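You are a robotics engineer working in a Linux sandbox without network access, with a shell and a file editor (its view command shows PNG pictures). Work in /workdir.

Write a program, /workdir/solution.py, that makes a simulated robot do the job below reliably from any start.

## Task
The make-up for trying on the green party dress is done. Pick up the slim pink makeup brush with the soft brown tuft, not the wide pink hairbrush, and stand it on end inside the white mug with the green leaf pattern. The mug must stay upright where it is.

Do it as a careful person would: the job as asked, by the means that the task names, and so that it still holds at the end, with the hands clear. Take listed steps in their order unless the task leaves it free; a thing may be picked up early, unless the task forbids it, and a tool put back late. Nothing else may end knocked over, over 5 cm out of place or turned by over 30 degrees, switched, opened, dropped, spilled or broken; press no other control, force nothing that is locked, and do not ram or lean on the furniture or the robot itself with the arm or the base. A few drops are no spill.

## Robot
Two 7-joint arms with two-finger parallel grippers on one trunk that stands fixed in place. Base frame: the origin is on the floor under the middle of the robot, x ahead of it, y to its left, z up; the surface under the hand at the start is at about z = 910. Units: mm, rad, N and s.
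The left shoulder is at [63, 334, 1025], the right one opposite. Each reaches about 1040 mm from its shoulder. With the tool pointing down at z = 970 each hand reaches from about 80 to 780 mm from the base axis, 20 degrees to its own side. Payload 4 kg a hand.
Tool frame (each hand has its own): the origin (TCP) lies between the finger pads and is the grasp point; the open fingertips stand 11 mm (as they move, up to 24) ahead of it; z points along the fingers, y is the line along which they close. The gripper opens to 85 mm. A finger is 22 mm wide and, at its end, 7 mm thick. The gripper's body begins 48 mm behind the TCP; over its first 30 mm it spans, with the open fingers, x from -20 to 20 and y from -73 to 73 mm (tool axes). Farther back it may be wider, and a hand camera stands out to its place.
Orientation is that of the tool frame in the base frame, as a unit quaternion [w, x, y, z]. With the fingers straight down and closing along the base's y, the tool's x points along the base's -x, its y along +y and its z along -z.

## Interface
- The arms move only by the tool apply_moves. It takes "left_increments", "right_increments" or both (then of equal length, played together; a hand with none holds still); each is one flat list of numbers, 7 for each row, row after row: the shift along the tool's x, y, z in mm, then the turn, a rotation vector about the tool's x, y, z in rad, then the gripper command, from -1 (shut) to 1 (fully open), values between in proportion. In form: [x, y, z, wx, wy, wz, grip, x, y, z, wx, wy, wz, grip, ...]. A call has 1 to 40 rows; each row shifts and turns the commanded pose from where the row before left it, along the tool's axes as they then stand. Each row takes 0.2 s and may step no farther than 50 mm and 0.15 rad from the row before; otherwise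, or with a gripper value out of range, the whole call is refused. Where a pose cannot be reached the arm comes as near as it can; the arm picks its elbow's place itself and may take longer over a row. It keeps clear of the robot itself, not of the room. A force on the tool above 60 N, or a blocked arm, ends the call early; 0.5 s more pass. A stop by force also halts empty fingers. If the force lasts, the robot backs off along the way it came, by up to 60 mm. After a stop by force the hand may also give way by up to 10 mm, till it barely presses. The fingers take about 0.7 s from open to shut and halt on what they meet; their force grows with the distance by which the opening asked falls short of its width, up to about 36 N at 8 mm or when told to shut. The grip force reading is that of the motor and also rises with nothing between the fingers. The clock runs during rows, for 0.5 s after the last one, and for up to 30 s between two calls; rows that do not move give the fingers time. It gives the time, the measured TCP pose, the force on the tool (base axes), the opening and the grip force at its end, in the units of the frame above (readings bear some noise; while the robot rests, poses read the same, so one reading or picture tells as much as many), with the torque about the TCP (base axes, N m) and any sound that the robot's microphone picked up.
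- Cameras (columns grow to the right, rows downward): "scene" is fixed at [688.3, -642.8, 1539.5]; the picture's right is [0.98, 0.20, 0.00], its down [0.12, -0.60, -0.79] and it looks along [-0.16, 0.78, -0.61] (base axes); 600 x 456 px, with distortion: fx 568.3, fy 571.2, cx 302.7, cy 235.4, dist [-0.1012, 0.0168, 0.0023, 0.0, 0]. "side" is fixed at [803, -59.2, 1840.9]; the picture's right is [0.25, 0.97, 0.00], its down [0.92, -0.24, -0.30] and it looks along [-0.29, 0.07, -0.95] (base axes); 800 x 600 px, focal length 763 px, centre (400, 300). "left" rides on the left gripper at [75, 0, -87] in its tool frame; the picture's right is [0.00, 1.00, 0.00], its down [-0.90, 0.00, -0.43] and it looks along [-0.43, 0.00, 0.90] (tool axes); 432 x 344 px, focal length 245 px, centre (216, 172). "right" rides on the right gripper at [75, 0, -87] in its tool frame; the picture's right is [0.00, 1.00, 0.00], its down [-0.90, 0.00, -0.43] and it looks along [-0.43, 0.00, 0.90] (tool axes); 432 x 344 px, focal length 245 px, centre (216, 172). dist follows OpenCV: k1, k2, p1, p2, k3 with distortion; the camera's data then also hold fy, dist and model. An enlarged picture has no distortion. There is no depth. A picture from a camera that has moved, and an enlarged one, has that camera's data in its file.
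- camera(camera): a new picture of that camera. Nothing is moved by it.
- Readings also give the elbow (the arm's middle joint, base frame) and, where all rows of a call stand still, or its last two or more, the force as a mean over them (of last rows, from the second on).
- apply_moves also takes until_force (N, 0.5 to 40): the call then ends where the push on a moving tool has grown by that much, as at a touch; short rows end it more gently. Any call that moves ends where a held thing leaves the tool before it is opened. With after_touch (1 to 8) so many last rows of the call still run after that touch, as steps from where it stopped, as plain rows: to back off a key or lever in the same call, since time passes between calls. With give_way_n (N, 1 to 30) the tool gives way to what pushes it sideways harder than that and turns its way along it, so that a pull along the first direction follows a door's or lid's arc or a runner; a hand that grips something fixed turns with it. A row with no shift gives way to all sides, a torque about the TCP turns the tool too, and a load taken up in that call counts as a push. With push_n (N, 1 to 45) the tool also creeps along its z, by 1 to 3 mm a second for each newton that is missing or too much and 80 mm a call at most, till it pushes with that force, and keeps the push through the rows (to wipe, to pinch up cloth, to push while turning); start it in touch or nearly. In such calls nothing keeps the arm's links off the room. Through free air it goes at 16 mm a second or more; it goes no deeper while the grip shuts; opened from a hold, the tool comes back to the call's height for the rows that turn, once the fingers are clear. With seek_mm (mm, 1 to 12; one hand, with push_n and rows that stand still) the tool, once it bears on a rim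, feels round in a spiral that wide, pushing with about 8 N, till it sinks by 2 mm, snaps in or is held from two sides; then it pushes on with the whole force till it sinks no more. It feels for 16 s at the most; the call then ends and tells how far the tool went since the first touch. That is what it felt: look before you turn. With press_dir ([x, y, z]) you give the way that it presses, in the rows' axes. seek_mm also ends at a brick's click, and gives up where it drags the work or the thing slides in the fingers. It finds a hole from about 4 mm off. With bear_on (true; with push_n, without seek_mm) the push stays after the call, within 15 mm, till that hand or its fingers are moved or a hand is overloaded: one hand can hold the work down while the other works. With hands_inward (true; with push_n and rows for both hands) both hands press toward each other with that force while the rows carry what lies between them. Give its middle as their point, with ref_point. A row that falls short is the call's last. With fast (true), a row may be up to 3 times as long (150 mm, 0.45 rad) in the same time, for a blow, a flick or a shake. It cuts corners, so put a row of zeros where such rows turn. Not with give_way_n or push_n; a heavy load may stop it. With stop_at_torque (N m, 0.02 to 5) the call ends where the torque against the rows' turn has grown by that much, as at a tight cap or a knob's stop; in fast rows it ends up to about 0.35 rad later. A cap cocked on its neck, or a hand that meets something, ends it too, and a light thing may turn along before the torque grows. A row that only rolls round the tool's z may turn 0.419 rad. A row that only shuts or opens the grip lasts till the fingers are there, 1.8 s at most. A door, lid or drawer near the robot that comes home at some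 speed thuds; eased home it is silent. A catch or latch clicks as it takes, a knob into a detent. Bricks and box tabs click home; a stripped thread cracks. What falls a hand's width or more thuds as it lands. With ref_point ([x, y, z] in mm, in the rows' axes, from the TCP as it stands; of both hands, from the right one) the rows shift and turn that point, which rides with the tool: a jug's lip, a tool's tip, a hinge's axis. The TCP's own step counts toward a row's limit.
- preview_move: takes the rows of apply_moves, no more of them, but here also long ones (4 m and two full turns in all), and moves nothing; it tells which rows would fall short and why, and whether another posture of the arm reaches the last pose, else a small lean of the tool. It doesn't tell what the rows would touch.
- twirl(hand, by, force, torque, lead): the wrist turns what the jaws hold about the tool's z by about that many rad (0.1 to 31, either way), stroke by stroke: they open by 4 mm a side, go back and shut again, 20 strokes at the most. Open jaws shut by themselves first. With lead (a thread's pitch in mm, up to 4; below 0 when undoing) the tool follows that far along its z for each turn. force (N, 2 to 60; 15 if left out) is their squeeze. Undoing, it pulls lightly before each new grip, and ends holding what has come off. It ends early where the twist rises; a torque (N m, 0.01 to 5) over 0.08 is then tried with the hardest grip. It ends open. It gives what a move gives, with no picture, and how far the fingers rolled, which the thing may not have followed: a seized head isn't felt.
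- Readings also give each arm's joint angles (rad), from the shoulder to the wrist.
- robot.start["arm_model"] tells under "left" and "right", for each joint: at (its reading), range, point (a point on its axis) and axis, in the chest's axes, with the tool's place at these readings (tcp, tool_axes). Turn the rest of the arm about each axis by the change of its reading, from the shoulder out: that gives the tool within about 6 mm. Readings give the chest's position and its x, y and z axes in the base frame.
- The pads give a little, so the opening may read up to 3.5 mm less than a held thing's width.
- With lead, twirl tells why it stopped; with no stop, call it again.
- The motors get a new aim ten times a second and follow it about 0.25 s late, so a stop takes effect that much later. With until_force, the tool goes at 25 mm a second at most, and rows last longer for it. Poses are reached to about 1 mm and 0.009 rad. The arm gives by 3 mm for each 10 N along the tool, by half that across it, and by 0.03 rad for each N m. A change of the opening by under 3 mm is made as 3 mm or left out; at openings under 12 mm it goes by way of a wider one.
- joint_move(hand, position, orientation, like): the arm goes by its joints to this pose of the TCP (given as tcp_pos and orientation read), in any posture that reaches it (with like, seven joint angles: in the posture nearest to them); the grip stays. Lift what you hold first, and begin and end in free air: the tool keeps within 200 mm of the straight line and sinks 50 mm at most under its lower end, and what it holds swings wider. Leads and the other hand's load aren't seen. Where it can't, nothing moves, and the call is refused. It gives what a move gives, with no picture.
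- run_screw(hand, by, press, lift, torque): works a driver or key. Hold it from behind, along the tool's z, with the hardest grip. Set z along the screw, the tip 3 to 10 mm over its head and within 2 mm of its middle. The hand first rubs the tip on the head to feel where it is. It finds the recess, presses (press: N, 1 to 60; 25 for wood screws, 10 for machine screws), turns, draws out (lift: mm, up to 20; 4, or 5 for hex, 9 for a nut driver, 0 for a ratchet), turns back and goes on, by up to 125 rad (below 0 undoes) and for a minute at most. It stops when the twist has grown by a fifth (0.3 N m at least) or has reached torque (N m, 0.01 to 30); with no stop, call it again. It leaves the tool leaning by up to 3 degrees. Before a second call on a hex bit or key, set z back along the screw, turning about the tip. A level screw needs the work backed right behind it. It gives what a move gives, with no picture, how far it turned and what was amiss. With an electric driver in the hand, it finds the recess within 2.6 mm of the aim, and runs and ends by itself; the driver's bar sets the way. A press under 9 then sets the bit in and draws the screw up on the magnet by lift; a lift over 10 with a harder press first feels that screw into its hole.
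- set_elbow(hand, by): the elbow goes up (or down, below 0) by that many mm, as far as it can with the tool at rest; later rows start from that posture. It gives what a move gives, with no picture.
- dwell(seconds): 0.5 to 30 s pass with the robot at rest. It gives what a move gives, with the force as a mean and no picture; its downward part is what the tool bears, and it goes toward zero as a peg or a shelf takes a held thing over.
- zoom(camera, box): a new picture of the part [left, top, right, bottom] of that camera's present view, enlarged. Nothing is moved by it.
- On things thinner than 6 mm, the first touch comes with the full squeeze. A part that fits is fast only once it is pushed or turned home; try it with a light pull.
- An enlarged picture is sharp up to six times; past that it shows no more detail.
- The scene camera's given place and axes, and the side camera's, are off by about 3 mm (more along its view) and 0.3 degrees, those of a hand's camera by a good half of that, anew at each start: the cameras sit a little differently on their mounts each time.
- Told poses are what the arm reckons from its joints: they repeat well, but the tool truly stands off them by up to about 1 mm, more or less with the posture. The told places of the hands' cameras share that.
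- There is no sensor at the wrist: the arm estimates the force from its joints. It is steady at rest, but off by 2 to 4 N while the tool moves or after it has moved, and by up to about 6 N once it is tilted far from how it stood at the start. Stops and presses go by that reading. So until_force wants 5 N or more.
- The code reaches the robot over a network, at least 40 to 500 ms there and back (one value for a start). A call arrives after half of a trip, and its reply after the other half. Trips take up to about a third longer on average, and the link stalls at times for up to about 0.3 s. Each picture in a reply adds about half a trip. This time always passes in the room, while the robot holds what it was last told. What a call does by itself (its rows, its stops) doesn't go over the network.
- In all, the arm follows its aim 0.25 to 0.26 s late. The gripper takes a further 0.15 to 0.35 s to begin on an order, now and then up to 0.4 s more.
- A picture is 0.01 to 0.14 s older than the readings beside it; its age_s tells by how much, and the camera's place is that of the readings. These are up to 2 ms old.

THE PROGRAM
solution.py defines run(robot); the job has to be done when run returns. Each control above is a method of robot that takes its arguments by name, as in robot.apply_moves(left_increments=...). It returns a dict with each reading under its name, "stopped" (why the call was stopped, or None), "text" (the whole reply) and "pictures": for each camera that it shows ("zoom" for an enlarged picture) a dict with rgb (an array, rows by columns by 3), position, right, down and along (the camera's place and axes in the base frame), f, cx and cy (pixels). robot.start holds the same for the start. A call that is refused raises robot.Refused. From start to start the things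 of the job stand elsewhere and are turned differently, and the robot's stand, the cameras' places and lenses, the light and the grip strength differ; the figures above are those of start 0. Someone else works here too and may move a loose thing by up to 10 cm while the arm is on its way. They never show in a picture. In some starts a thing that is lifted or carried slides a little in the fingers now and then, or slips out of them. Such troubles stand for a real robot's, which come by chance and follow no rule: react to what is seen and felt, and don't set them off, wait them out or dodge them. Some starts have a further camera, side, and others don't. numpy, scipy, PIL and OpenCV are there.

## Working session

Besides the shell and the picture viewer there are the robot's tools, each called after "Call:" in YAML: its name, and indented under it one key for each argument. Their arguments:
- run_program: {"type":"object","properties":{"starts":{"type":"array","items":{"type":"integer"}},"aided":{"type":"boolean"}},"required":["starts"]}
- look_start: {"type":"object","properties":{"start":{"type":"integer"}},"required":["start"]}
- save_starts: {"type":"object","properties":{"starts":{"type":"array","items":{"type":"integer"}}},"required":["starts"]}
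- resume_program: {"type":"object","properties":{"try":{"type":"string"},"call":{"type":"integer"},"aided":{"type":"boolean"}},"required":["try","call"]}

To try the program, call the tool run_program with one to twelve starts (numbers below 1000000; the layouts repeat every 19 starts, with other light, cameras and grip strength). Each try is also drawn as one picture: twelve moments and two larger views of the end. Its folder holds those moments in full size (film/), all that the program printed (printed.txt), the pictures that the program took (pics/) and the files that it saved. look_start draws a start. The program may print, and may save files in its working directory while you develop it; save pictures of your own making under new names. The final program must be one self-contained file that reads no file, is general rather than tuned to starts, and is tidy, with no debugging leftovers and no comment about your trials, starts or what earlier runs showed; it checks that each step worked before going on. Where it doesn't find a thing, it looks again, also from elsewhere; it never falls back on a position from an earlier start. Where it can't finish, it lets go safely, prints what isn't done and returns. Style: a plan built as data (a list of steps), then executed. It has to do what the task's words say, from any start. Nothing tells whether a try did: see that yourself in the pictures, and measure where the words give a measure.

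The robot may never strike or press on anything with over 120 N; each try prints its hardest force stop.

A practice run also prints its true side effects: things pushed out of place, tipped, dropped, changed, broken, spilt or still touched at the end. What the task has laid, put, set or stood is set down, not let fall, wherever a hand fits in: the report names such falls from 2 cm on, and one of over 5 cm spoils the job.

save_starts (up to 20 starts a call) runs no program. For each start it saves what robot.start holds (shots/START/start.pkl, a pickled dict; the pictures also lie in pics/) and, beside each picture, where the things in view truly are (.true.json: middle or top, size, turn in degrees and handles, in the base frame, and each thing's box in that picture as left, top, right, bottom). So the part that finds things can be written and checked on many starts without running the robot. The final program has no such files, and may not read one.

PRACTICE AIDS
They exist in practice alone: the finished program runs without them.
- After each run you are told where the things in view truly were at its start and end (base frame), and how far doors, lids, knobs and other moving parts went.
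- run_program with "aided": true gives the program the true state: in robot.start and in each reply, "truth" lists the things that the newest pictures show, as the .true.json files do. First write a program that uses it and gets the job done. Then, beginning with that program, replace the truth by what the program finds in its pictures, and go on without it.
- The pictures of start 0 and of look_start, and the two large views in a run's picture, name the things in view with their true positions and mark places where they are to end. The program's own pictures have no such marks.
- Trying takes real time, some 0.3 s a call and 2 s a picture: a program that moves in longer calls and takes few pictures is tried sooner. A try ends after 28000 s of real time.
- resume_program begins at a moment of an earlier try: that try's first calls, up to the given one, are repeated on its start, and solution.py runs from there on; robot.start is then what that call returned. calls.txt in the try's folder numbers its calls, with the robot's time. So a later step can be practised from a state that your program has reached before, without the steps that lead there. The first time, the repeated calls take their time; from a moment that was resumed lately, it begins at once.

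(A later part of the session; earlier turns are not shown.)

```bash
cd /workdir && ls && wc -l src/*.py && cat build.sh && cat src/p0_head.py src/p1_view.py
```

```text
__pycache__
base.py
build.sh
data.py
m_scene_0.png
m_scene_1.png
m_scene_2.png
m_side_0.png
m_side_1.png
m_side_2.png
m_side_3.png
mont.py
pics
runs
sheet.py
shots
solution.py
src
start0
stats.py
t_find.py
t_plan.py
tab.py
v.png
   23 src/dev_tail.py
   50 src/p0_head.py
   58 src/p1_view.py
  227 src/p1b_find.py
  131 src/p2_kin.py
  101 src/p3_rig.py
  176 src/p4_plan.py
  383 src/p5_job.py
   48 src/probe2.py
   20 src/rec.py
 1217 total
cd /workdir/src
P="p0_head.py p1_view.py p1b_find.py p2_kin.py p3_rig.py p4_plan.py p5_job.py"
if [ "$1" = dev ]; then cat $P rec.py dev_tail.py > ../solution.py; else cat $P > ../solution.py; fi
python3 -m py_compile ../solution.py && wc -l ../solution.py
"""Stand the pink makeup brush, tuft up, in the white mug with the green leaves.

One hand takes the brush by its gold ferrule, swings it upright and lowers it until it rests on
the mug's floor. The other hand's camera watches the mug and the brush's tip meanwhile.
A hand's pose is (x, y, z, yaw, tilt): yaw is the heading of the tool's x, tilt swings the fingers
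from straight down toward that heading. Lengths are in mm, angles in rad.
"""
from collections import namedtuple
from itertools import product

import cv2
import numpy as np
from scipy.spatial.transform import Rotation

HANDS = ("left", "right")
OTHER = {"left": "right", "right": "left"}
UP = np.array([0.0, 0.0, 1.0])
TABLE_Z = 910.0
WORK_AREA = ((150.0, 1000.0), (-650.0, 600.0))

# The brush, measured from the tip of its handle.
HANDLE_END, FERRULE_END, BRUSH_END = 97.0, 131.0, 174.0
HANDLE_RADIUS = 6.3
LYING_TIP_Z, LYING_SLOPE = TABLE_Z + 5.0, 0.068

RIM_Z, RIM_RADIUS, MUG_FLOOR_Z = TABLE_Z + 100.0, 27.4, TABLE_Z + 6.0
BOX_HALF, BOX_TOP, BOW_TOP = 70.0, TABLE_Z + 100.0, TABLE_Z + 125.0
DISH_RADIUS, DISH_TOP = 146.0, TABLE_Z + 39.0

Brush = namedtuple("Brush", "tip axis score")
Prism = namedtuple("Prism", "centre yaw half rounding top")


def heading(angle):
    """Level unit vectors at these angles."""
    return np.stack([np.cos(angle), np.sin(angle), np.zeros_like(angle, dtype=float)], -1)


def wrap(angle):
    return (angle + np.pi) % (2 * np.pi) - np.pi


def length(vectors):
    return np.linalg.norm(vectors, axis=-1)


def unit(vectors):
    return vectors / np.maximum(length(vectors), 1e-9)[..., None]


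# ---------------------------------------------------------------- seeing

class View:
    """A picture with its camera. Colours are told relative to the counter's, which undoes any cast."""

    def __init__(self, picture, counter=None):
        self.rgb = np.asarray(picture["rgb"])
        self.place = np.array(picture["position"], float)
        self.axes = np.array([picture["right"], picture["down"], picture["along"]], float)
        self.focal = np.array([picture["f"], picture.get("fy", picture["f"])])
        self.middle = np.array([picture["cx"], picture["cy"]])
        self.lens = np.array(picture.get("dist", np.zeros(5)), float)
        red, green, blue = np.moveaxis(np.log(cv2.GaussianBlur(self.rgb.astype("f4"), (0, 0), 0.6) + 8), -1, 0)
        tones = np.dstack([red - green, blue - green, (red + green + blue) / 3])
        self.counter = self.counter_tone(tones) if counter is None else counter
        self.tones = tones - self.counter

    def counter_tone(self, tones):
        rows, columns = np.mgrid[:tones.shape[0]:4, :tones.shape[1]:4].reshape(2, -1)
        tones = tones[rows, columns]
        greyish = (np.abs(tones[:, :2]).max(-1) < 0.45) & (tones[:, 2] > np.log(62))
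        chosen = greyish & in_work_area(self.onto(np.c_[columns, rows], TABLE_Z * UP, UP))
        return np.median(tones[chosen] if chosen.sum() > 200 else tones, axis=0)

    def onto(self, cells, origin, normal):
        """Where the rays through picture cells (column, row) meet a plane."""
        flat = (cells + 0.5 - self.middle) / self.focal
        flat = cv2.undistortPoints(flat[:, None], np.eye(3), self.lens)[:, 0]
        rays = np.c_[flat, np.ones(len(flat))] @ self.axes
        depth = (origin - self.place) @ normal / (rays @ normal + 1e-9)
        return self.place + rays * np.where(depth > 0, depth, 1e6)[:, None]

    def project(self, points):
        """Pixels of these points, and which of them lie in the picture."""
        local = (points - self.place) @ self.axes.T
        x, y = np.moveaxis(local[..., :2] / np.maximum(local[..., 2:], 1.0), -1, 0)
        k1, k2, p1, p2, k3 = self.lens
        r2 = np.minimum(x * x + y * y, 1.5)
        gain = 1 + r2 * (k1 + r2 * (k2 + r2 * k3))
        pixels = self.middle + self.focal * np.stack([x * gain + 2 * p1 * x * y + p2 * (r2 + 2 * x * x),
                                                      y * gain + 2 * p2 * x * y + p1 * (r2 + 2 * y * y)], -1)
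        return pixels, (local[..., 2] > 20) & (pixels > 1).all(-1) & (pixels < np.array(self.rgb.shape[1::-1]) - 1).all(-1)

    def sample(self, points, image=None):
        """Tones (redness, blueness, brightness) or another image at points; NaN out of view."""
        pixels, seen = self.project(points)
        pixels = np.where(seen[..., None], pixels - 0.5, 0).astype("f4").reshape(-1, points.shape[-2], 2)
        image = self.tones if image is None else image.astype("f4")
        values = cv2.remap(image, pixels, None, cv2.INTER_LINEAR).reshape(seen.shape + image.shape[2:])
        values[~seen] = np.nan
        return values


def in_work_area(points):
    (near, far), (right, left) = WORK_AREA
    return (points[..., 0] > near) & (points[..., 0] < far) & (points[..., 1] > right) & (points[..., 1] < left)
```

```bash
cd /workdir && cat src/p1b_find.py
```

```text
def level_grid(area, step, z):
    """Points of a level plane over ((x0, x1), (y0, y1)), rows along x."""
    x, y = np.meshgrid(*(np.arange(low, high + step / 2, step) for low, high in area), indexing="ij")
    return np.dstack([x, y, np.full(x.shape, z)])


def blobs(mask, least):
    """The cells (column, row) of each connected part of a mask with at least so many."""
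    count, labels, stats, _ = cv2.connectedComponentsWithStats(mask.astype("u1"))
    return [np.argwhere(labels == k)[:, ::-1] for k in range(1, count) if stats[k, cv2.CC_STAT_AREA] >= least]


def pinkness(tones):
    red, blue, bright = np.moveaxis(np.nan_to_num(tones), -1, 0)
    fits = (red > -0.02) & (red < 0.42 + blue) & (bright > -0.8)
    return np.where(fits, np.minimum(red + blue, 3.5 * blue), 0)


def is_gold(tones):
    return (tones[..., 1] < -0.12) & (tones[..., 0] > -0.1) & (tones[..., 0] < 0.4)


def is_brown(tones):
    return (tones[..., 2] < -0.3) & (tones[..., 0] > 0.03) & (tones[..., 0] < 0.45)


def is_leaf(tones):
    return (tones[..., 0] < -0.12) & (tones[..., 1] < -0.25) & (tones[..., 2] > -1.1)


def pink_bars(view, origin, normal):
    """The two ends of each slim pink bar, taken to lie in this plane."""
    pink = pinkness(view.tones)
    for cells in blobs(cv2.morphologyEx((pink > 0.15).astype("u1"), cv2.MORPH_CLOSE, np.ones((3, 3))), 12):
        strength = pink[cells[:, 1], cells[:, 0]]
        points = view.onto(cells[strength > 0.5 * np.percentile(strength, 80)], origin, normal)
        if len(points) < 8:
            continue
        middle = points.mean(0)
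        along, across, _ = np.linalg.svd(points - middle, full_matrices=False)[2]
        stations, sight = (points - middle) @ along, unit(middle - view.place)
        foreshortening = abs(np.cross(unit(np.cross(along, sight)), along) @ normal)
        if 35 < np.ptp(stations) < 125 and np.std((points - middle) @ across) * foreshortening < 5.5:
            line = middle + np.arange(stations.min() - 4, stations.max() + 4, 0.5)[:, None] * along
            profile = pinkness(view.sample(line))
            inside = line[profile > 0.45 * np.percentile(profile, 70)]
            if len(inside) > 50:
                yield inside[0], inside[-1]


def facing(view, point, axis):
    """The way from a point on the brush's axis to the side that the camera sees."""
    sight = view.place - point
    return unit(sight - (sight * axis).sum(-1, keepdims=True) * axis)


def head_match(view, tip, axis):
    """How well a gold ferrule and a brown tuft show where this brush would have them, 0 to 1."""
    tip, axis = tip[..., None, :], axis[..., None, :]
    out = facing(view, tip + FERRULE_END * axis, axis)
    shares = []
    for test, stations, radius in ((is_gold, (102, 106, 110, 114, 118), 7), (is_brown, (142, 149, 156, 163), 10)):
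        along, aside = np.array(list(product(stations, (-0.5, 0, 0.5)))).T[..., None]
        points = tip + along * axis + radius * (out + aside * np.cross(out, axis))
        shares.append(test(view.sample(points)).mean(-1))
    return np.sqrt(shares[0] * shares[1])


def lying_brush(view):
    """The makeup brush on the counter: a slim pink handle, then gold, then a brown tuft."""
    def at_height(point, z):
        return view.place + (point - view.place) * (z - view.place[2]) / (point[2] - view.place[2])

    found, neck_z = [], LYING_TIP_Z + LYING_SLOPE * HANDLE_END
    for ends in pink_bars(view, (LYING_TIP_Z + neck_z) / 2 * UP, UP):
        for tip, neck in (ends, ends[::-1]):
            out = HANDLE_RADIUS * facing(view, neck, unit(neck - tip))
            tip, neck = at_height(tip, LYING_TIP_Z), at_height(neck, neck_z + out[2]) - out
            shown, axis = length(neck - tip), unit(unit((neck - tip) * [1, 1, 0]) + LYING_SLOPE * UP)
            tip = neck - HANDLE_END * axis
            score = head_match(view, tip, axis) * np.exp(-((shown - HANDLE_END) / 60) ** 2)
            if score > 0.3 and shown < 1.2 * HANDLE_END and in_work_area(neck):
                found.append(Brush(tip, axis, score))
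    return max(found, key=lambda brush: brush.score, default=None)


def handle_share(view, brush):
    """The part of the handle's line that shows pink, allowing a few mm to either side."""
    along, aside = np.mgrid[12:72:4.0, -4:5:2.0][..., None]
    points = brush.tip + along * brush.axis + aside * unit(np.cross(brush.axis, UP))
    seen = view.project(points)[1].all(-1)
    return (pinkness(view.sample(points)).max(-1) > 0.15)[seen].mean() if seen.any() else 0.0


def beside_fingers(view, brush):
    """The brush seen from close above, where only its place sideways shows well; None if it is gone."""
    sideways, neck = unit(np.cross(brush.axis, UP)), brush.tip + HANDLE_END * brush.axis
    for ends in pink_bars(view, brush.tip, np.cross(sideways, brush.axis)):
        first, last = sorted(ends, key=lambda end: end @ brush.axis)
        axis = unit(last - first)
        if axis @ brush.axis > 0.97 and length(np.cross(neck - first, axis)) < 12 and abs((neck - last) @ axis) < 25:
            return Brush(first + ((neck - first) @ axis - HANDLE_END) * axis, axis, brush.score)
    return None


def held_brush(view, place, frame, expected):
    """The brush in a hand, in that hand's axes: its handle lies midway between the fingers."""
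    if abs(unit(view.place - place) @ frame[:, 1]) < 0.3:
        return None
    for ends in pink_bars(view, place, frame[:, 1]):
        neck, tip = sorted(((end - place) @ frame for end in ends), key=length)
        axis = unit(neck - tip)
        through_pads = length(np.cross(tip - [0, 0, 12], axis)) < 22
        if through_pads and axis @ expected.axis > 0.6 and length(neck - tip) > 50 and 90 < length(tip) < 175:
            return Brush(tip, axis, length(neck - tip) / HANDLE_END)
    return None


def standing_brush(view, mug):
    """How well the picture shows the brush's head standing out of the mug, 0 to 1."""
    poses = [(np.array([*mug, MUG_FLOOR_Z]) + foot * way, way, lean)
             for way in heading(np.arange(0, 6.28, 0.2)) for foot, lean in
             ((-20, 0.38), (-10, 0.3), (0, 0.2), (9, 0.1), (0, 0.05))]
    tips, ways, leans = (np.array(column) for column in zip(*poses))
    axes = np.sin(leans)[:, None] * ways + np.cos(leans)[:, None] * UP
    return float(head_match(view, tips, axes).max())


def ring_response(image, radius, measure):
    """For each cell, the mean round a circle of measure(inside, on, outside), radii in cells."""
    border = int(max(radius)) + 1
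    padded, total = np.pad(image, border, constant_values=np.nan), 0
    ways = heading(np.linspace(0, 2 * np.pi, 60, endpoint=False))[:, :2]
    for way in ways:
        corners = np.rint(border + np.outer(radius, way)).astype(int)
        total += np.nan_to_num(measure(*(padded[i:i + len(image), j:j + image.shape[1]] for i, j in corners)))
    return total / len(ways)


def mug_rim(view, near, reach):
    """The middle of the mug's rim, a thin bright ring, near a place, and how clear it is."""
    def ridge(inside, on, outside):
        return np.clip(np.minimum(on - inside, on - outside), -0.1, 0.1) / 0.2 + \
            (np.clip(on - inside, -0.2, 0.2) + np.clip(on - outside, -0.2, 0.2)) / 0.8

    grid = level_grid([(at - reach - 33, at + reach + 33) for at in near], 1.0, RIM_Z)
    response = ring_response(view.sample(grid)[..., 2], RIM_RADIUS + np.array([-4, 0, 4]), ridge)
    best = np.unravel_index(response.argmax(), response.shape)
    return grid[best][:2], float(response[best])


def leaf_share(view, mug):
    """The part of the mug's near wall that shows green leaves."""
    toward = np.arctan2(*(view.place[:2] - mug)[::-1])
    wall = [[*mug, z] + 26 * heading(toward + a) for z in np.arange(928, 1000, 5.0) for a in np.linspace(-1, 1, 11)]
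    return float(is_leaf(view.sample(np.array(wall))).mean())


def leaf_mug(view):
    """The middle of the mug with green leaves under a bright rim, and how clear it is."""
    found = []
    for cells in sorted(blobs(cv2.dilate(is_leaf(view.tones).astype("u1"), np.ones((7, 7))), 110), key=len)[-4:]:
        spot = np.median(view.onto(cells, (TABLE_Z + 55) * UP, UP), axis=0)
        if in_work_area(spot):
            mug, clear = mug_rim(view, spot[:2] + 25 * unit(spot - view.place)[:2], 55)
            if clear > 0.25 and leaf_share(view, mug) > 0.04:
                found.append((mug, clear))
    return max(found, key=lambda mug: mug[1], default=None)


def mug_handle(views, mug):
    """The heading of the mug's dark green handle, or None where the pictures leave it open."""
    angles = np.arange(0, 2 * np.pi, np.pi / 36)
    bow = np.array([(40, 84), (49, 84), (57, 79), (62, 70), (61, 58), (55, 46), (47, 35), (38, 27)])
    points = np.array([*mug, TABLE_Z]) + heading(angles)[:, None] * bow[:, :1] + UP * bow[:, 1:]
    votes = 0
    for view in views:
        size = int(view.focal[0] * 16 / length(view.place - [*mug, RIM_Z])) | 1
        thin = cv2.morphologyEx(view.tones[..., 0] + 0.2 * view.tones[..., 2], cv2.MORPH_BLACKHAT, np.ones((size, size)))
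        sight = points - view.place
        passing = np.min([length(view.place[:2] + sight[..., :2] * (z - view.place[2]) / sight[..., 2:] - mug)
                          for z in np.linspace(TABLE_Z, RIM_Z, 11)], axis=0)
        shown = np.clip((view.sample(points, thin) - 0.05) / 0.1, 0, 1)
        votes += np.where(passing > 33, np.nan_to_num(shown), 0).mean(-1)
    best = votes.argmax()
    rival = votes[np.abs(wrap(angles - angles[best])) > 0.7].max()
    return angles[best] if votes[best] > 1.6 * rival + 0.15 else None


def gift_box(views):
    """The red gift box and its bow as prisms: it stands where red shows at its foot and its top."""
    step, footprint = 4.0, 0
    for view in views:
        red = (view.tones[..., 0] > 0.4) & (view.tones[..., 1] > -0.2) & (view.tones[..., 1] < 0.6 * view.tones[..., 0] - 0.1)
        shape = np.zeros(red.shape, "u1")
        for cells in blobs(cv2.morphologyEx(red.astype("u1"), cv2.MORPH_CLOSE, np.ones((15, 15))), 400):
            cv2.fillConvexPoly(shape, cv2.convexHull(cells.astype("i4")), 1)
        layers = [view.sample(level_grid(WORK_AREA, step, z), shape) for z in (TABLE_Z + 8, BOX_TOP - 5)]
        footprint = footprint + (np.minimum(*layers) > 0.5)
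    footprint, fits, grid = np.sqrt(footprint).astype("f4"), [], level_grid(WORK_AREA, step, 0)
    kernel_cells = level_grid([(-104, 104)] * 2, step, 0)
    for yaw in np.arange(0, np.pi / 2, np.pi / 60):
        off = np.maximum(np.abs(kernel_cells @ heading(yaw)), np.abs(kernel_cells @ heading(yaw + np.pi / 2)))
        kernel = np.clip((BOX_HALF - off) / 12, 0, 1)
        response = cv2.filter2D(footprint, -1, kernel / kernel.sum(), borderType=cv2.BORDER_CONSTANT)
        fits.append((response.max(), yaw, grid[np.unravel_index(response.argmax(), response.shape)][:2]))
    cover, yaw, centre = max(fits, key=lambda fit: fit[0])
    if cover < 0.15:
        return []
    doubt = 3.0 if cover > 1.0 else 20.0
    return [Prism(centre, yaw, (BOX_HALF, BOX_HALF), doubt, BOX_TOP), Prism(centre, 0, (0, 0), 45 + doubt, BOW_TOP)]


def steel_dish(views):
    """The wide steel dish as a prism, found by the sharp edge of its rim."""
    def edge(inside, on, outside):
        return np.clip((on - np.minimum(inside, outside)) / 0.25, 0, 1)

    step, response = 4.0, 0
    grid = level_grid([(low - 150, high + 150) for low, high in WORK_AREA], step, DISH_TOP)
    for view in views:
        contrast = cv2.morphologyEx(view.tones[..., 2], cv2.MORPH_GRADIENT, np.ones((3, 3)))
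        response += ring_response(view.sample(grid, contrast), (DISH_RADIUS + np.array([-20, 0, 14])) / step, edge)
    best = np.unravel_index(response.argmax(), response.shape)
    return [Prism(grid[best][:2], 0, (0, 0), DISH_RADIUS + 4, DISH_TOP)] if response[best] > 0.6 else []
```

```bash
cd /workdir && cat src/p2_kin.py src/p3_rig.py
```

```text
# ---------------------------------------------------------------- arms and room

CAMERA_AT = np.array([75.0, 0.0, -87.0])
CAMERA_PITCH = 0.445
FINGER_REACH, FINGER_HALF_WIDTH = 24.0, 11.0


def tool_frame(pose):
    """The tool's axes, as columns, for poses of shape (..., 5)."""
    ahead, tilt = heading(pose[..., 3]), pose[..., 4:5]
    x = np.cos(tilt) * ahead + np.sin(tilt) * UP
    z = np.sin(tilt) * ahead - np.cos(tilt) * UP
    return np.stack([x, np.cross(z, x), z], -1)


def between(waypoints, counts):
    """Poses along straight legs through waypoints (..., n, 5), so many to each leg."""
    legs = []
    for leg, count in enumerate(counts):
        share = np.arange(1, count + 1)[:, None] / count
        start, end = waypoints[..., leg:leg + 1, :], waypoints[..., leg + 1:leg + 2, :]
        legs.append(start + share * (end - start))
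    return np.concatenate(legs, -2)


def hand_balls(opening):
    """Balls (x, y, z, radius) in tool axes that fill the hand, its camera and its wrist."""
    pad, tip = opening / 2, FINGER_REACH - 13.0 * (opening / 85.0) ** 2
    finger = [(5, pad + 3, tip - 7, 7), (4, pad + 4, tip - 20, 9), (3, pad + 8, tip - 34, 11),
              (4, pad + 20, tip - 48, 14), (5, 46 + 0.14 * opening, -66, 17)]
    balls = [(sx * x, sy * y, z, r) for x, y, z, r in finger for sx in (1, -1) for sy in (1, -1)]
    balls += [(0, 0, z, 47) for z in (-100, -140, -180, -230, -290)]
    balls += [(76, 0, -90, 25), (-52, 0, -100, 30), (72, 24, -180, 32), (72, -24, -180, 32)]
    return np.array(balls, float)


def brush_balls(brush):
    """Balls that fill the brush, in the axes that it is given in."""
    stations = [(5, 6), (25, 7), (45, 7), (65, 7), (85, 7), (115, 10), (142, 17), (160, 22)]
    return np.array([[*(brush.tip + s * brush.axis), r] for s, r in stations])


def carried(balls, poses):
    """Balls given in tool axes, in the base frame at each of these poses."""
    centres = poses[..., None, :3] + balls[:, :3] @ np.swapaxes(tool_frame(poses), -1, -2)
    return np.concatenate([centres, np.broadcast_to(balls[:, 3:], centres.shape[:-1] + (1,))], -1)


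def gap_to_things(balls, prisms):
    """The least gap between a set of balls (..., n, 4) and upright rounded prisms."""
    least = np.full(balls.shape[:-1], np.inf)
    for prism in prisms:
        c, s = np.cos(prism.yaw), np.sin(prism.yaw)
        off = np.abs((balls[..., :2] - prism.centre) @ np.array([[c, -s], [s, c]])) - prism.half
        beside = length(np.maximum(off, 0)) + np.minimum(off.max(-1), 0) - prism.rounding
        above = balls[..., 2] - prism.top
        gap = np.hypot(np.maximum(beside, 0), np.maximum(above, 0))
        least = np.minimum(least, gap + np.minimum(np.maximum(beside, above), 0))
    return (least - balls[..., 3]).min(-1)


def gap_to_balls(balls, others):
    """The least gap between a set of balls (..., n, 4) and the balls others (m, 4)."""
    a, b = balls[..., :3], others[:, :3]
    square = (a * a).sum(-1)[..., None] - 2 * a @ b.T + (b * b).sum(-1)
    return ((np.sqrt(np.maximum(square, 0)) - others[:, 3]).min(-1) - balls[..., 3]).min(-1)


class Arm:
    """One arm's kinematics, worked out for many postures at once."""

    def __init__(self, start, hand):
        model, chest = start["arm_model"][hand], np.array(start["chest axes"], float)
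        self.rest = np.array(model["at"])
        self.low, self.high = np.array(model["range"]).T
        self.points = start["chest position"] + np.array(model["point"]) @ chest
        self.axes = np.array(model["axis"]) @ chest
        self.axes /= length(self.axes)[:, None]
        self.tcp = start["chest position"] + np.array(model["tcp"]) @ chest
        self.tool = Rotation.from_matrix((np.array(model["tool_axes"]) @ chest).T).as_matrix()

    def forward(self, joints):
        """TCP, tool frame, and each joint's point and axis, for joints of shape (..., 7)."""
        turn, shift, points, axes = np.eye(3), np.zeros(joints.shape[:-1] + (3,)), [], []
        for k, (point, axis) in enumerate(zip(self.points, self.axes)):
            points.append(turn @ point + shift)
            axes.append(np.broadcast_to(turn @ axis, shift.shape))
            angle, skew = (joints[..., k] - self.rest[k])[..., None, None], np.cross(np.eye(3), axis)
            turn = turn @ (np.eye(3) + np.sin(angle) * skew + (1 - np.cos(angle)) * (skew @ skew))
            shift = points[-1] - turn @ point
        return turn @ self.tcp + shift, turn @ self.tool, np.stack(points, -2), np.stack(axes, -2)

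    def follow(self, joints, paths):
        """Postures along paths (n, k, 5), and each path's least room to a joint's end.

        The room is negative where the arm cannot follow.
        """
        joints = np.broadcast_to(joints, (len(paths), 7)).copy()
        postures, room, lever = [], np.full(len(paths), np.inf), 300.0
        middle, span = (self.low + self.high) / 2, (self.high - self.low) / 2
        for poses in np.swapaxes(paths, 0, 1):
            wanted = tool_frame(poses)
            for round_ in range(5):
                tcp, frame, points, axes = self.forward(joints)
                twist = 0.5 * np.cross(frame, wanted, axis=-2).sum(-1)
                error = np.concatenate([(poses[:, :3] - tcp) / lever, twist], -1)
                if round_ == 4:
                    break
                jacobian = np.concatenate([np.cross(axes, tcp[:, None] - points) / lever, axes], -1)
                normal = np.swapaxes(jacobian, 1, 2) @ jacobian + 1e-3 * np.eye(6)
                ease = -0.15 * ((joints - middle) / span) ** 7 * (round_ == 0)
                rest = error - np.einsum("nj,nje->ne", ease, jacobian)
                step = ease + (jacobian @ np.linalg.solve(normal, rest[..., None]))[..., 0]
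                joints = np.clip(joints + np.clip(step, -0.5, 0.5), self.low, self.high)
            ends = np.minimum(joints - self.low, self.high - joints)
            ends[:, 3] = np.minimum(ends[:, 3], joints[:, 3] - 0.3)
            room = np.minimum(room, np.where(length(error) < 0.015, ends.min(-1), -1.0))
            postures.append(joints)
        return np.stack(postures, 1), room

    def balls(self, joints):
        """Balls that fill the arm and its hand in these postures."""
        tcp, frame, points, _ = self.forward(joints)
        shoulder, elbow, wrist = (points[..., k, :] for k in (1, 3, 5))
        parts = [(shoulder + t * (elbow - shoulder), 58) for t in (0, 0.25, 0.5, 0.75, 1)]
        parts += [(elbow + t * (wrist - elbow), 58) for t in (0.25, 0.5, 0.75, 1)]
        parts += [(tcp + frame @ np.array([x, 0.0, z]), r) for x, z, r in
                  ((0, -240, 52), (30, -175, 82), (15, -90, 85), (0, -25, 66))]
        return np.stack([np.concatenate([p, np.full(p.shape[:-1] + (1,), r)], -1) for p, r in parts], -2)


# ---------------------------------------------------------------- driving the robot

class Setback(Exception):
    """A step did not work. back is the step to go on with, weight the patience that this costs."""

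    def __init__(self, why, back="survey", weight=1):
        super().__init__(why)
        self.back, self.weight = back, weight


class Rig:
    """The robot with its latest readings."""

    def __init__(self, robot):
        self.robot, self.reading = robot, robot.start
        self.arms = {hand: Arm(robot.start, hand) for hand in HANDS}
        self.grips = dict.fromkeys(HANDS, 1.0)

    def frame(self, hand):
        return Rotation.from_quat(np.roll(self.reading[hand + "_orientation"], -1)).as_matrix()

    def pose(self, hand):
        _, y, z = self.frame(hand).T
        yaw = np.arctan2(y[0], -y[1])
        return np.array([*self.reading[hand + "_tcp_pos"], yaw, np.arctan2(z @ heading(yaw), -z[2])])

    def joints(self, hand):
        return np.array(self.reading[hand + "_joint angles"], float)

    def balls(self, hand):
        return self.arms[hand].balls(self.joints(hand))

    def width(self, hand):
        return self.reading[hand + "_gripper_width"]

    def legs(self, hand, waypoints, stride, swing):
        """Poses from the present one through the waypoints, in steps of at most this size."""
        waypoints = np.vstack([self.pose(hand), waypoints])
        change = np.diff(waypoints, axis=0)
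        counts = np.maximum(length(change[:, :3]) / stride, length(change[:, 3:]) / swing)
        return between(waypoints, np.maximum(np.ceil(counts), 1).astype(int))

    def rows(self, hand, poses):
        place, frame, rows = self.pose(hand)[:3], self.frame(hand), []
        for pose, then in zip(poses, tool_frame(poses)):
            turn = Rotation.from_matrix(frame.T @ then).as_rotvec()
            rows += [*(frame.T @ (pose[:3] - place)), *turn, self.grips[hand]]
            place, frame = pose[:3], then
        return {hand + "_increments": [float(value) for value in rows]}

    def reaches(self, hand, waypoints):
        """Whether the robot itself finds every pose on this way in reach."""
        try:
            reply = self.robot.preview_move(**self.rows(hand, self.legs(hand, waypoints, 200.0, 0.55)))
        except self.robot.Refused:
            return False
        return "fall short" not in reply["text"]

    def move(self, hand, waypoints, stride=40.0, swing=0.12, **options):
        """Go through the waypoints; tells whether the hand arrived."""
        poses = self.legs(hand, waypoints, stride, swing)
        for part in np.array_split(poses, -(-len(poses) // 40)):
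            self.reading = self.robot.apply_moves(**self.rows(hand, part), **options)
            miss = self.pose(hand) - part[-1]
            if self.reading["stopped"] or length(miss[:3]) > 6 or length(wrap(miss[3:])) > 0.05:
                return False
        return True

    def shift(self, hand, by, **options):
        return self.move(hand, self.pose(hand) + [*by, 0, 0], **options)

    def unwind(self, hand, pose):
        """Go to a pose by the joints, in a posture like the one that the arm began with."""
        self.move(hand, at_least(self.pose(hand), pose[2] - 50))
        orientation = np.roll(Rotation.from_matrix(tool_frame(pose)).as_quat(), 1)
        try:
            self.reading = self.robot.joint_move(hand=hand, position=pose[:3].tolist(), orientation=orientation.tolist(),
                                                 like=self.arms[hand].rest.tolist())
        except self.robot.Refused:
            print(f"the {hand} hand stays where it is")

    def open_to(self, hand, opening):
        self.grips[hand] = opening / 42.5 - 1
        self.reading = self.robot.apply_moves(**{hand + "_increments": ([0.0] * 6 + [self.grips[hand]]) * 3})

    def look(self, camera):
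        return View(self.robot.camera(camera=camera)["pictures"][camera])

    def look_closer(self, camera, view, points):
        """An enlarged picture of the part of the camera's view that holds these points."""
        pixels, seen = view.project(points)
        if not seen.any():
            return view
        size = np.array(view.rgb.shape[1::-1])
        low, high = pixels[seen].min(0), pixels[seen].max(0)
        half = np.clip(((high - low) / size).max() / 2, 0.09, 0.5) * size
        middle = np.clip((low + high) / 2, half, size - half)
        box = [int(value) for value in (*(middle - half), *(middle + half))]
        return View(self.robot.zoom(camera=camera, box=box)["pictures"]["zoom"], view.counter)
```

```bash
cd /workdir && cat src/p4_plan.py
```

```text
# ---------------------------------------------------------------- planning

GRASP_OPENING, HELD_OPENING, RELEASE_OPENING = 44.0, 21.0, 60.0
FERRULE_STATION = 116.0     # far enough up that the fingers stay above the rim
FINGER_GAP = 3.0            # between the fingertips and the counter at the grasp
TRAVEL_Z = TABLE_Z + 190.0
STAGE_TIP_Z = RIM_Z + 40.0
LEAN, FOOT_OFFSET = 0.14, 2.0   # the brush is set down nearly against the far side of the rim

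# station: mm from the tip; side: 1 with the camera toward the tip; slant: fingers toward the tip
Grasp = namedtuple("Grasp", "hand station side slant")
Route = namedtuple("Route", "cost waypoints postures")

STANDING_GRASPS = [Grasp(hand, FERRULE_STATION, side, slant)
                   for hand, side, slant in product(HANDS, (1, -1), (0.5, 0.33, 0.15, 0.0))]
MOVING_GRASPS = [Grasp(*choice) for choice in product(HANDS, (116.0, 82.0, 62.0, 42.0), (1, -1), (-0.45, -0.2, 0.0, 0.3))]


def shortfall(value, wanted):
    return np.maximum(1 - value / wanted, 0)


def at_least(poses, z):
    return np.concatenate([poses[..., :2], np.maximum(poses[..., 2:3], z), poses[..., 3:]], -1)


def with_windings(poses, now):
    """Each pose three times: turned to from the present yaw the short way and both long ways."""
    poses = np.repeat(np.atleast_2d(poses), 3, axis=0)
    poses[:, 3] = now[3] + wrap(poses[:, 3] - now[3]) + np.resize([0, 2 * np.pi, -2 * np.pi], len(poses))
    return poses


def grasp_pose(brush, grasp):
    """The hand's pose with the pads at the grasp's station and the fingertips just off the counter."""
    toward_camera = -grasp.side * brush.axis
    pose = np.array([0, 0, 0, np.arctan2(toward_camera[1], toward_camera[0]), grasp.side * grasp.slant])
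    point, cos = brush.tip + grasp.station * brush.axis, np.cos(grasp.slant)
    z = TABLE_Z + FINGER_GAP + FINGER_REACH * cos + FINGER_HALF_WIDTH * abs(np.sin(grasp.slant))
    pose[:3] = point - tool_frame(pose)[:, 2] * (z - point[2]) / cos
    return pose


def in_hand(brush, pose):
    """The brush in the axes of a hand that shuts on it at this pose."""
    frame, flat = tool_frame(pose), np.array([1.0, 0.0, 1.0])
    return Brush((brush.tip - pose[:3]) @ frame * flat, unit(brush.axis @ frame * flat), brush.score)


def holding_pose(held, tip, yaw, lean):
    """The hand's pose that puts the held brush's tip there, leaning so far toward the heading yaw."""
    pose = np.array([0, 0, 0, yaw, np.arctan2(held.axis[0], -held.axis[2]) - lean])
    pose[:3] = tip - tool_frame(pose) @ held.tip
    return pose


def upright_pose(held, mug, yaw, tip_z):
    away = np.sign(held.axis[0])
    return holding_pose(held, np.array([*mug, tip_z]) + away * FOOT_OFFSET * heading(yaw), yaw, away * LEAN)


def standing_goals(held, mug, yaws):
    """For each heading: the poses over the mug, down in it, and drawn back."""
    goals = []
    for yaw in yaws:
        down = upright_pose(held, mug, yaw, MUG_FLOOR_Z)
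        goals.append([upright_pose(held, mug, yaw, STAGE_TIP_Z), down, drawn_back(down)])
    return np.array(goals)


def drawn_back(pose):
    return pose - [*(110 * tool_frame(pose)[:, 2]), 0, 0]


def laying_goals(held, spots, now):
    """For each place of the brush: the poses over it, down on the counter, and raised again."""
    goals, side = [], np.sign(held.axis[0])
    for spot in spots:
        yaw = now[3] + wrap(np.arctan2(side * spot.axis[1], side * spot.axis[0]) - now[3])
        down = holding_pose(held, spot.tip, yaw, side * np.arccos(spot.axis[2]))
        goals.append([down + [0, 0, 60, 0, 0], down, down + [0, 0, 90, 0, 0]])
    return np.array(goals)


def ranked(costs, usable, waypoints, postures):
    return [Route(costs[k], waypoints[k], postures[k]) for k in np.argsort(costs) if usable[k]]


def joint_travel(joints, postures):
    return np.abs(np.diff(postures, axis=1, prepend=np.broadcast_to(joints, postures[:, :1].shape))).sum((1, 2))


def pick_routes(rig, grasp, brush, things):
    """Ways from the present pose: up, over the brush, close above it, and down around it."""
    now, joints = rig.pose(grasp.hand), rig.joints(grasp.hand)
    down = with_windings(grasp_pose(brush, grasp), now)
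    over = at_least(down, TRAVEL_Z) * [1, 1, 1, 1, 0.3]
    raised = np.broadcast_to(at_least(now, TRAVEL_Z), down.shape)
    waypoints = np.stack([np.broadcast_to(now, down.shape), raised, over, down + [0, 0, 33, 0, 0], down], 1)
    paths = between(waypoints, (1, 12, 5, 2))
    gap = gap_to_things(carried(hand_balls(GRASP_OPENING), paths), things).min(-1)
    if gap.max() < 5:
        return []
    postures, room = rig.arms[grasp.hand].follow(joints, paths)
    costs = 1.5 * shortfall(room, 0.45) + 2.5 * shortfall(gap, 35) + 0.03 * joint_travel(joints, postures)
    return ranked(costs, (room > 0.06) & (gap >= 5), waypoints[:, 1:], postures)


def carry_routes(arm, joints, now, held, goals, things, other_arm=None):
    """Ways with the brush in hand: up to one of a few heights, then through a goal's three poses."""
    lifted = np.repeat([at_least(now, TABLE_Z + height) for height in (100, 150, 210, 270)], len(goals), axis=0)
    goals = np.tile(goals, (4, 1, 1))
    waypoints = np.concatenate([np.broadcast_to(now, lifted.shape)[:, None], lifted[:, None], goals], 1)
    paths = between(waypoints, (2, 12, 3, 2))
    hand = hand_balls(HELD_OPENING)
    moving = carried(np.vstack([hand, brush_balls(held)]), paths[:, 1:14])
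    gap = np.minimum(gap_to_things(moving, things), (moving[..., 2] - moving[..., 3]).min(-1) - TABLE_Z).min(-1)
    behind_fingers = carried(hand[hand[:, 2] < -40], paths[:, 14:])
    gap = np.minimum(gap, gap_to_things(behind_fingers, things).min(-1))
    postures, room = arm.follow(joints, paths)
    usable = (room > 0.06) & (gap > 12)
    if other_arm is not None:
        usable &= gap_to_balls(arm.balls(postures), other_arm).min(-1) > 10
    costs = (1.5 * shortfall(room, 0.45) + 2 * shortfall(gap, 35) + 0.1 * joint_travel(joints, postures)
             + 0.003 * (lifted[:, 2] - TABLE_Z) + 0.4 * shortfall(np.abs(postures[:, 13:17, 5]).min(-1), 0.25))
    return ranked(costs, usable, waypoints[:, 1:], postures)


def free_routes(rig, hand, goals, things, keep_off=None):
    """Ways of an empty hand to any of these poses; it ends well clear of the balls keep_off."""
    now, joints, arm = rig.pose(hand), rig.joints(hand), rig.arms[hand]
    goals = with_windings(goals, now)
    goals = goals[np.abs(goals[:, 3] - now[3]) < 5.8]
    waypoints = np.stack(np.broadcast_arrays(now, at_least(now, TRAVEL_Z), goals), 1)
    paths = between(waypoints, (1, 11))
    postures, room = arm.follow(joints, paths)
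    gap = gap_to_things(carried(hand_balls(85.0), paths), things).min(-1)
    passing = gap_to_balls(arm.balls(postures[:, 1:]), rig.balls(OTHER[hand])).min(-1)
    usable = (room > 0.02) & (gap > 20) & (passing > min(0, gap_to_balls(rig.balls(hand), rig.balls(OTHER[hand])) - 5))
    ends = np.minimum(postures[:, -1] - arm.low, arm.high - postures[:, -1]).min(-1)
    costs = shortfall(ends, 0.4) + shortfall(room, 0.2) + 0.08 * joint_travel(joints, postures)
    if keep_off is not None:
        apart = gap_to_balls(arm.balls(postures[:, -1]), keep_off)
        usable &= apart > 25
        costs += 2 * shortfall(apart, 110)
    return ranked(costs, usable, waypoints[:, 1:], postures)


def watching_poses(mug, holder_yaw):
    """Poses whose camera looks down at the mug, across the plane in which the brush is held."""
    poses = []
    for bearing, dip, distance in product(np.arange(0, 6.28, np.pi / 12), (0.62, 0.8), (290, 390)):
        if holder_yaw is None or abs(np.sin(bearing - holder_yaw)) * np.cos(dip) > 0.5:
            camera = np.array([*mug, RIM_Z + 25]) - distance * (np.cos(dip) * heading(bearing) - np.sin(dip) * UP)
            for yaw, tilt in ((bearing, np.pi / 2 - dip + CAMERA_PITCH - 0.05),
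                              (bearing + np.pi, dip - np.pi / 2 + CAMERA_PITCH - 0.2)):
                pose = np.array([0, 0, 0, yaw, tilt])
                poses.append([*(camera - tool_frame(pose) @ CAMERA_AT), yaw, tilt])
    return np.array(poses)


def free_spots(views, brush, things):
    """Places for the brush on bare counter with room for the hand, the nearest first."""
    spots, own = [], np.arctan2(brush.axis[1], brush.axis[0])
    patch = level_grid(((-20, BRUSH_END + 20), (-40, 40)), 10.0, 0).reshape(-1, 3)
    for x, y, turn in product(range(350, 651, 50), range(-300, 351, 50), (0, 0.8, -0.8, 1.6, -1.6)):
        ahead, ferrule = heading(np.array(own + turn)), np.array([x, y, LYING_TIP_Z])
        spot = Brush(ferrule - FERRULE_STATION * ahead, unit(ahead + LYING_SLOPE * UP), 1.0)
        room = gap_to_things(brush_balls(spot), things)
        points = (spot.tip * [1, 1, 0] + TABLE_Z * UP) + patch[:, :1] * ahead + patch[:, 1:2] * np.cross(UP, ahead)
        if room > 60 and any((np.abs(view.sample(points)) < (0.12, 0.16, 0.55)).all(-1).mean() > 0.97 for view in views):
            way = length(ferrule[:2] - (brush.tip + FERRULE_STATION * brush.axis)[:2])
            spots.append((way / 300 + abs(x - 480) / 200 + 0.2 * abs(turn) + 2 * shortfall(room, 130), spot))
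    return [spot for _, spot in sorted(spots, key=lambda pair: pair[0])]
```

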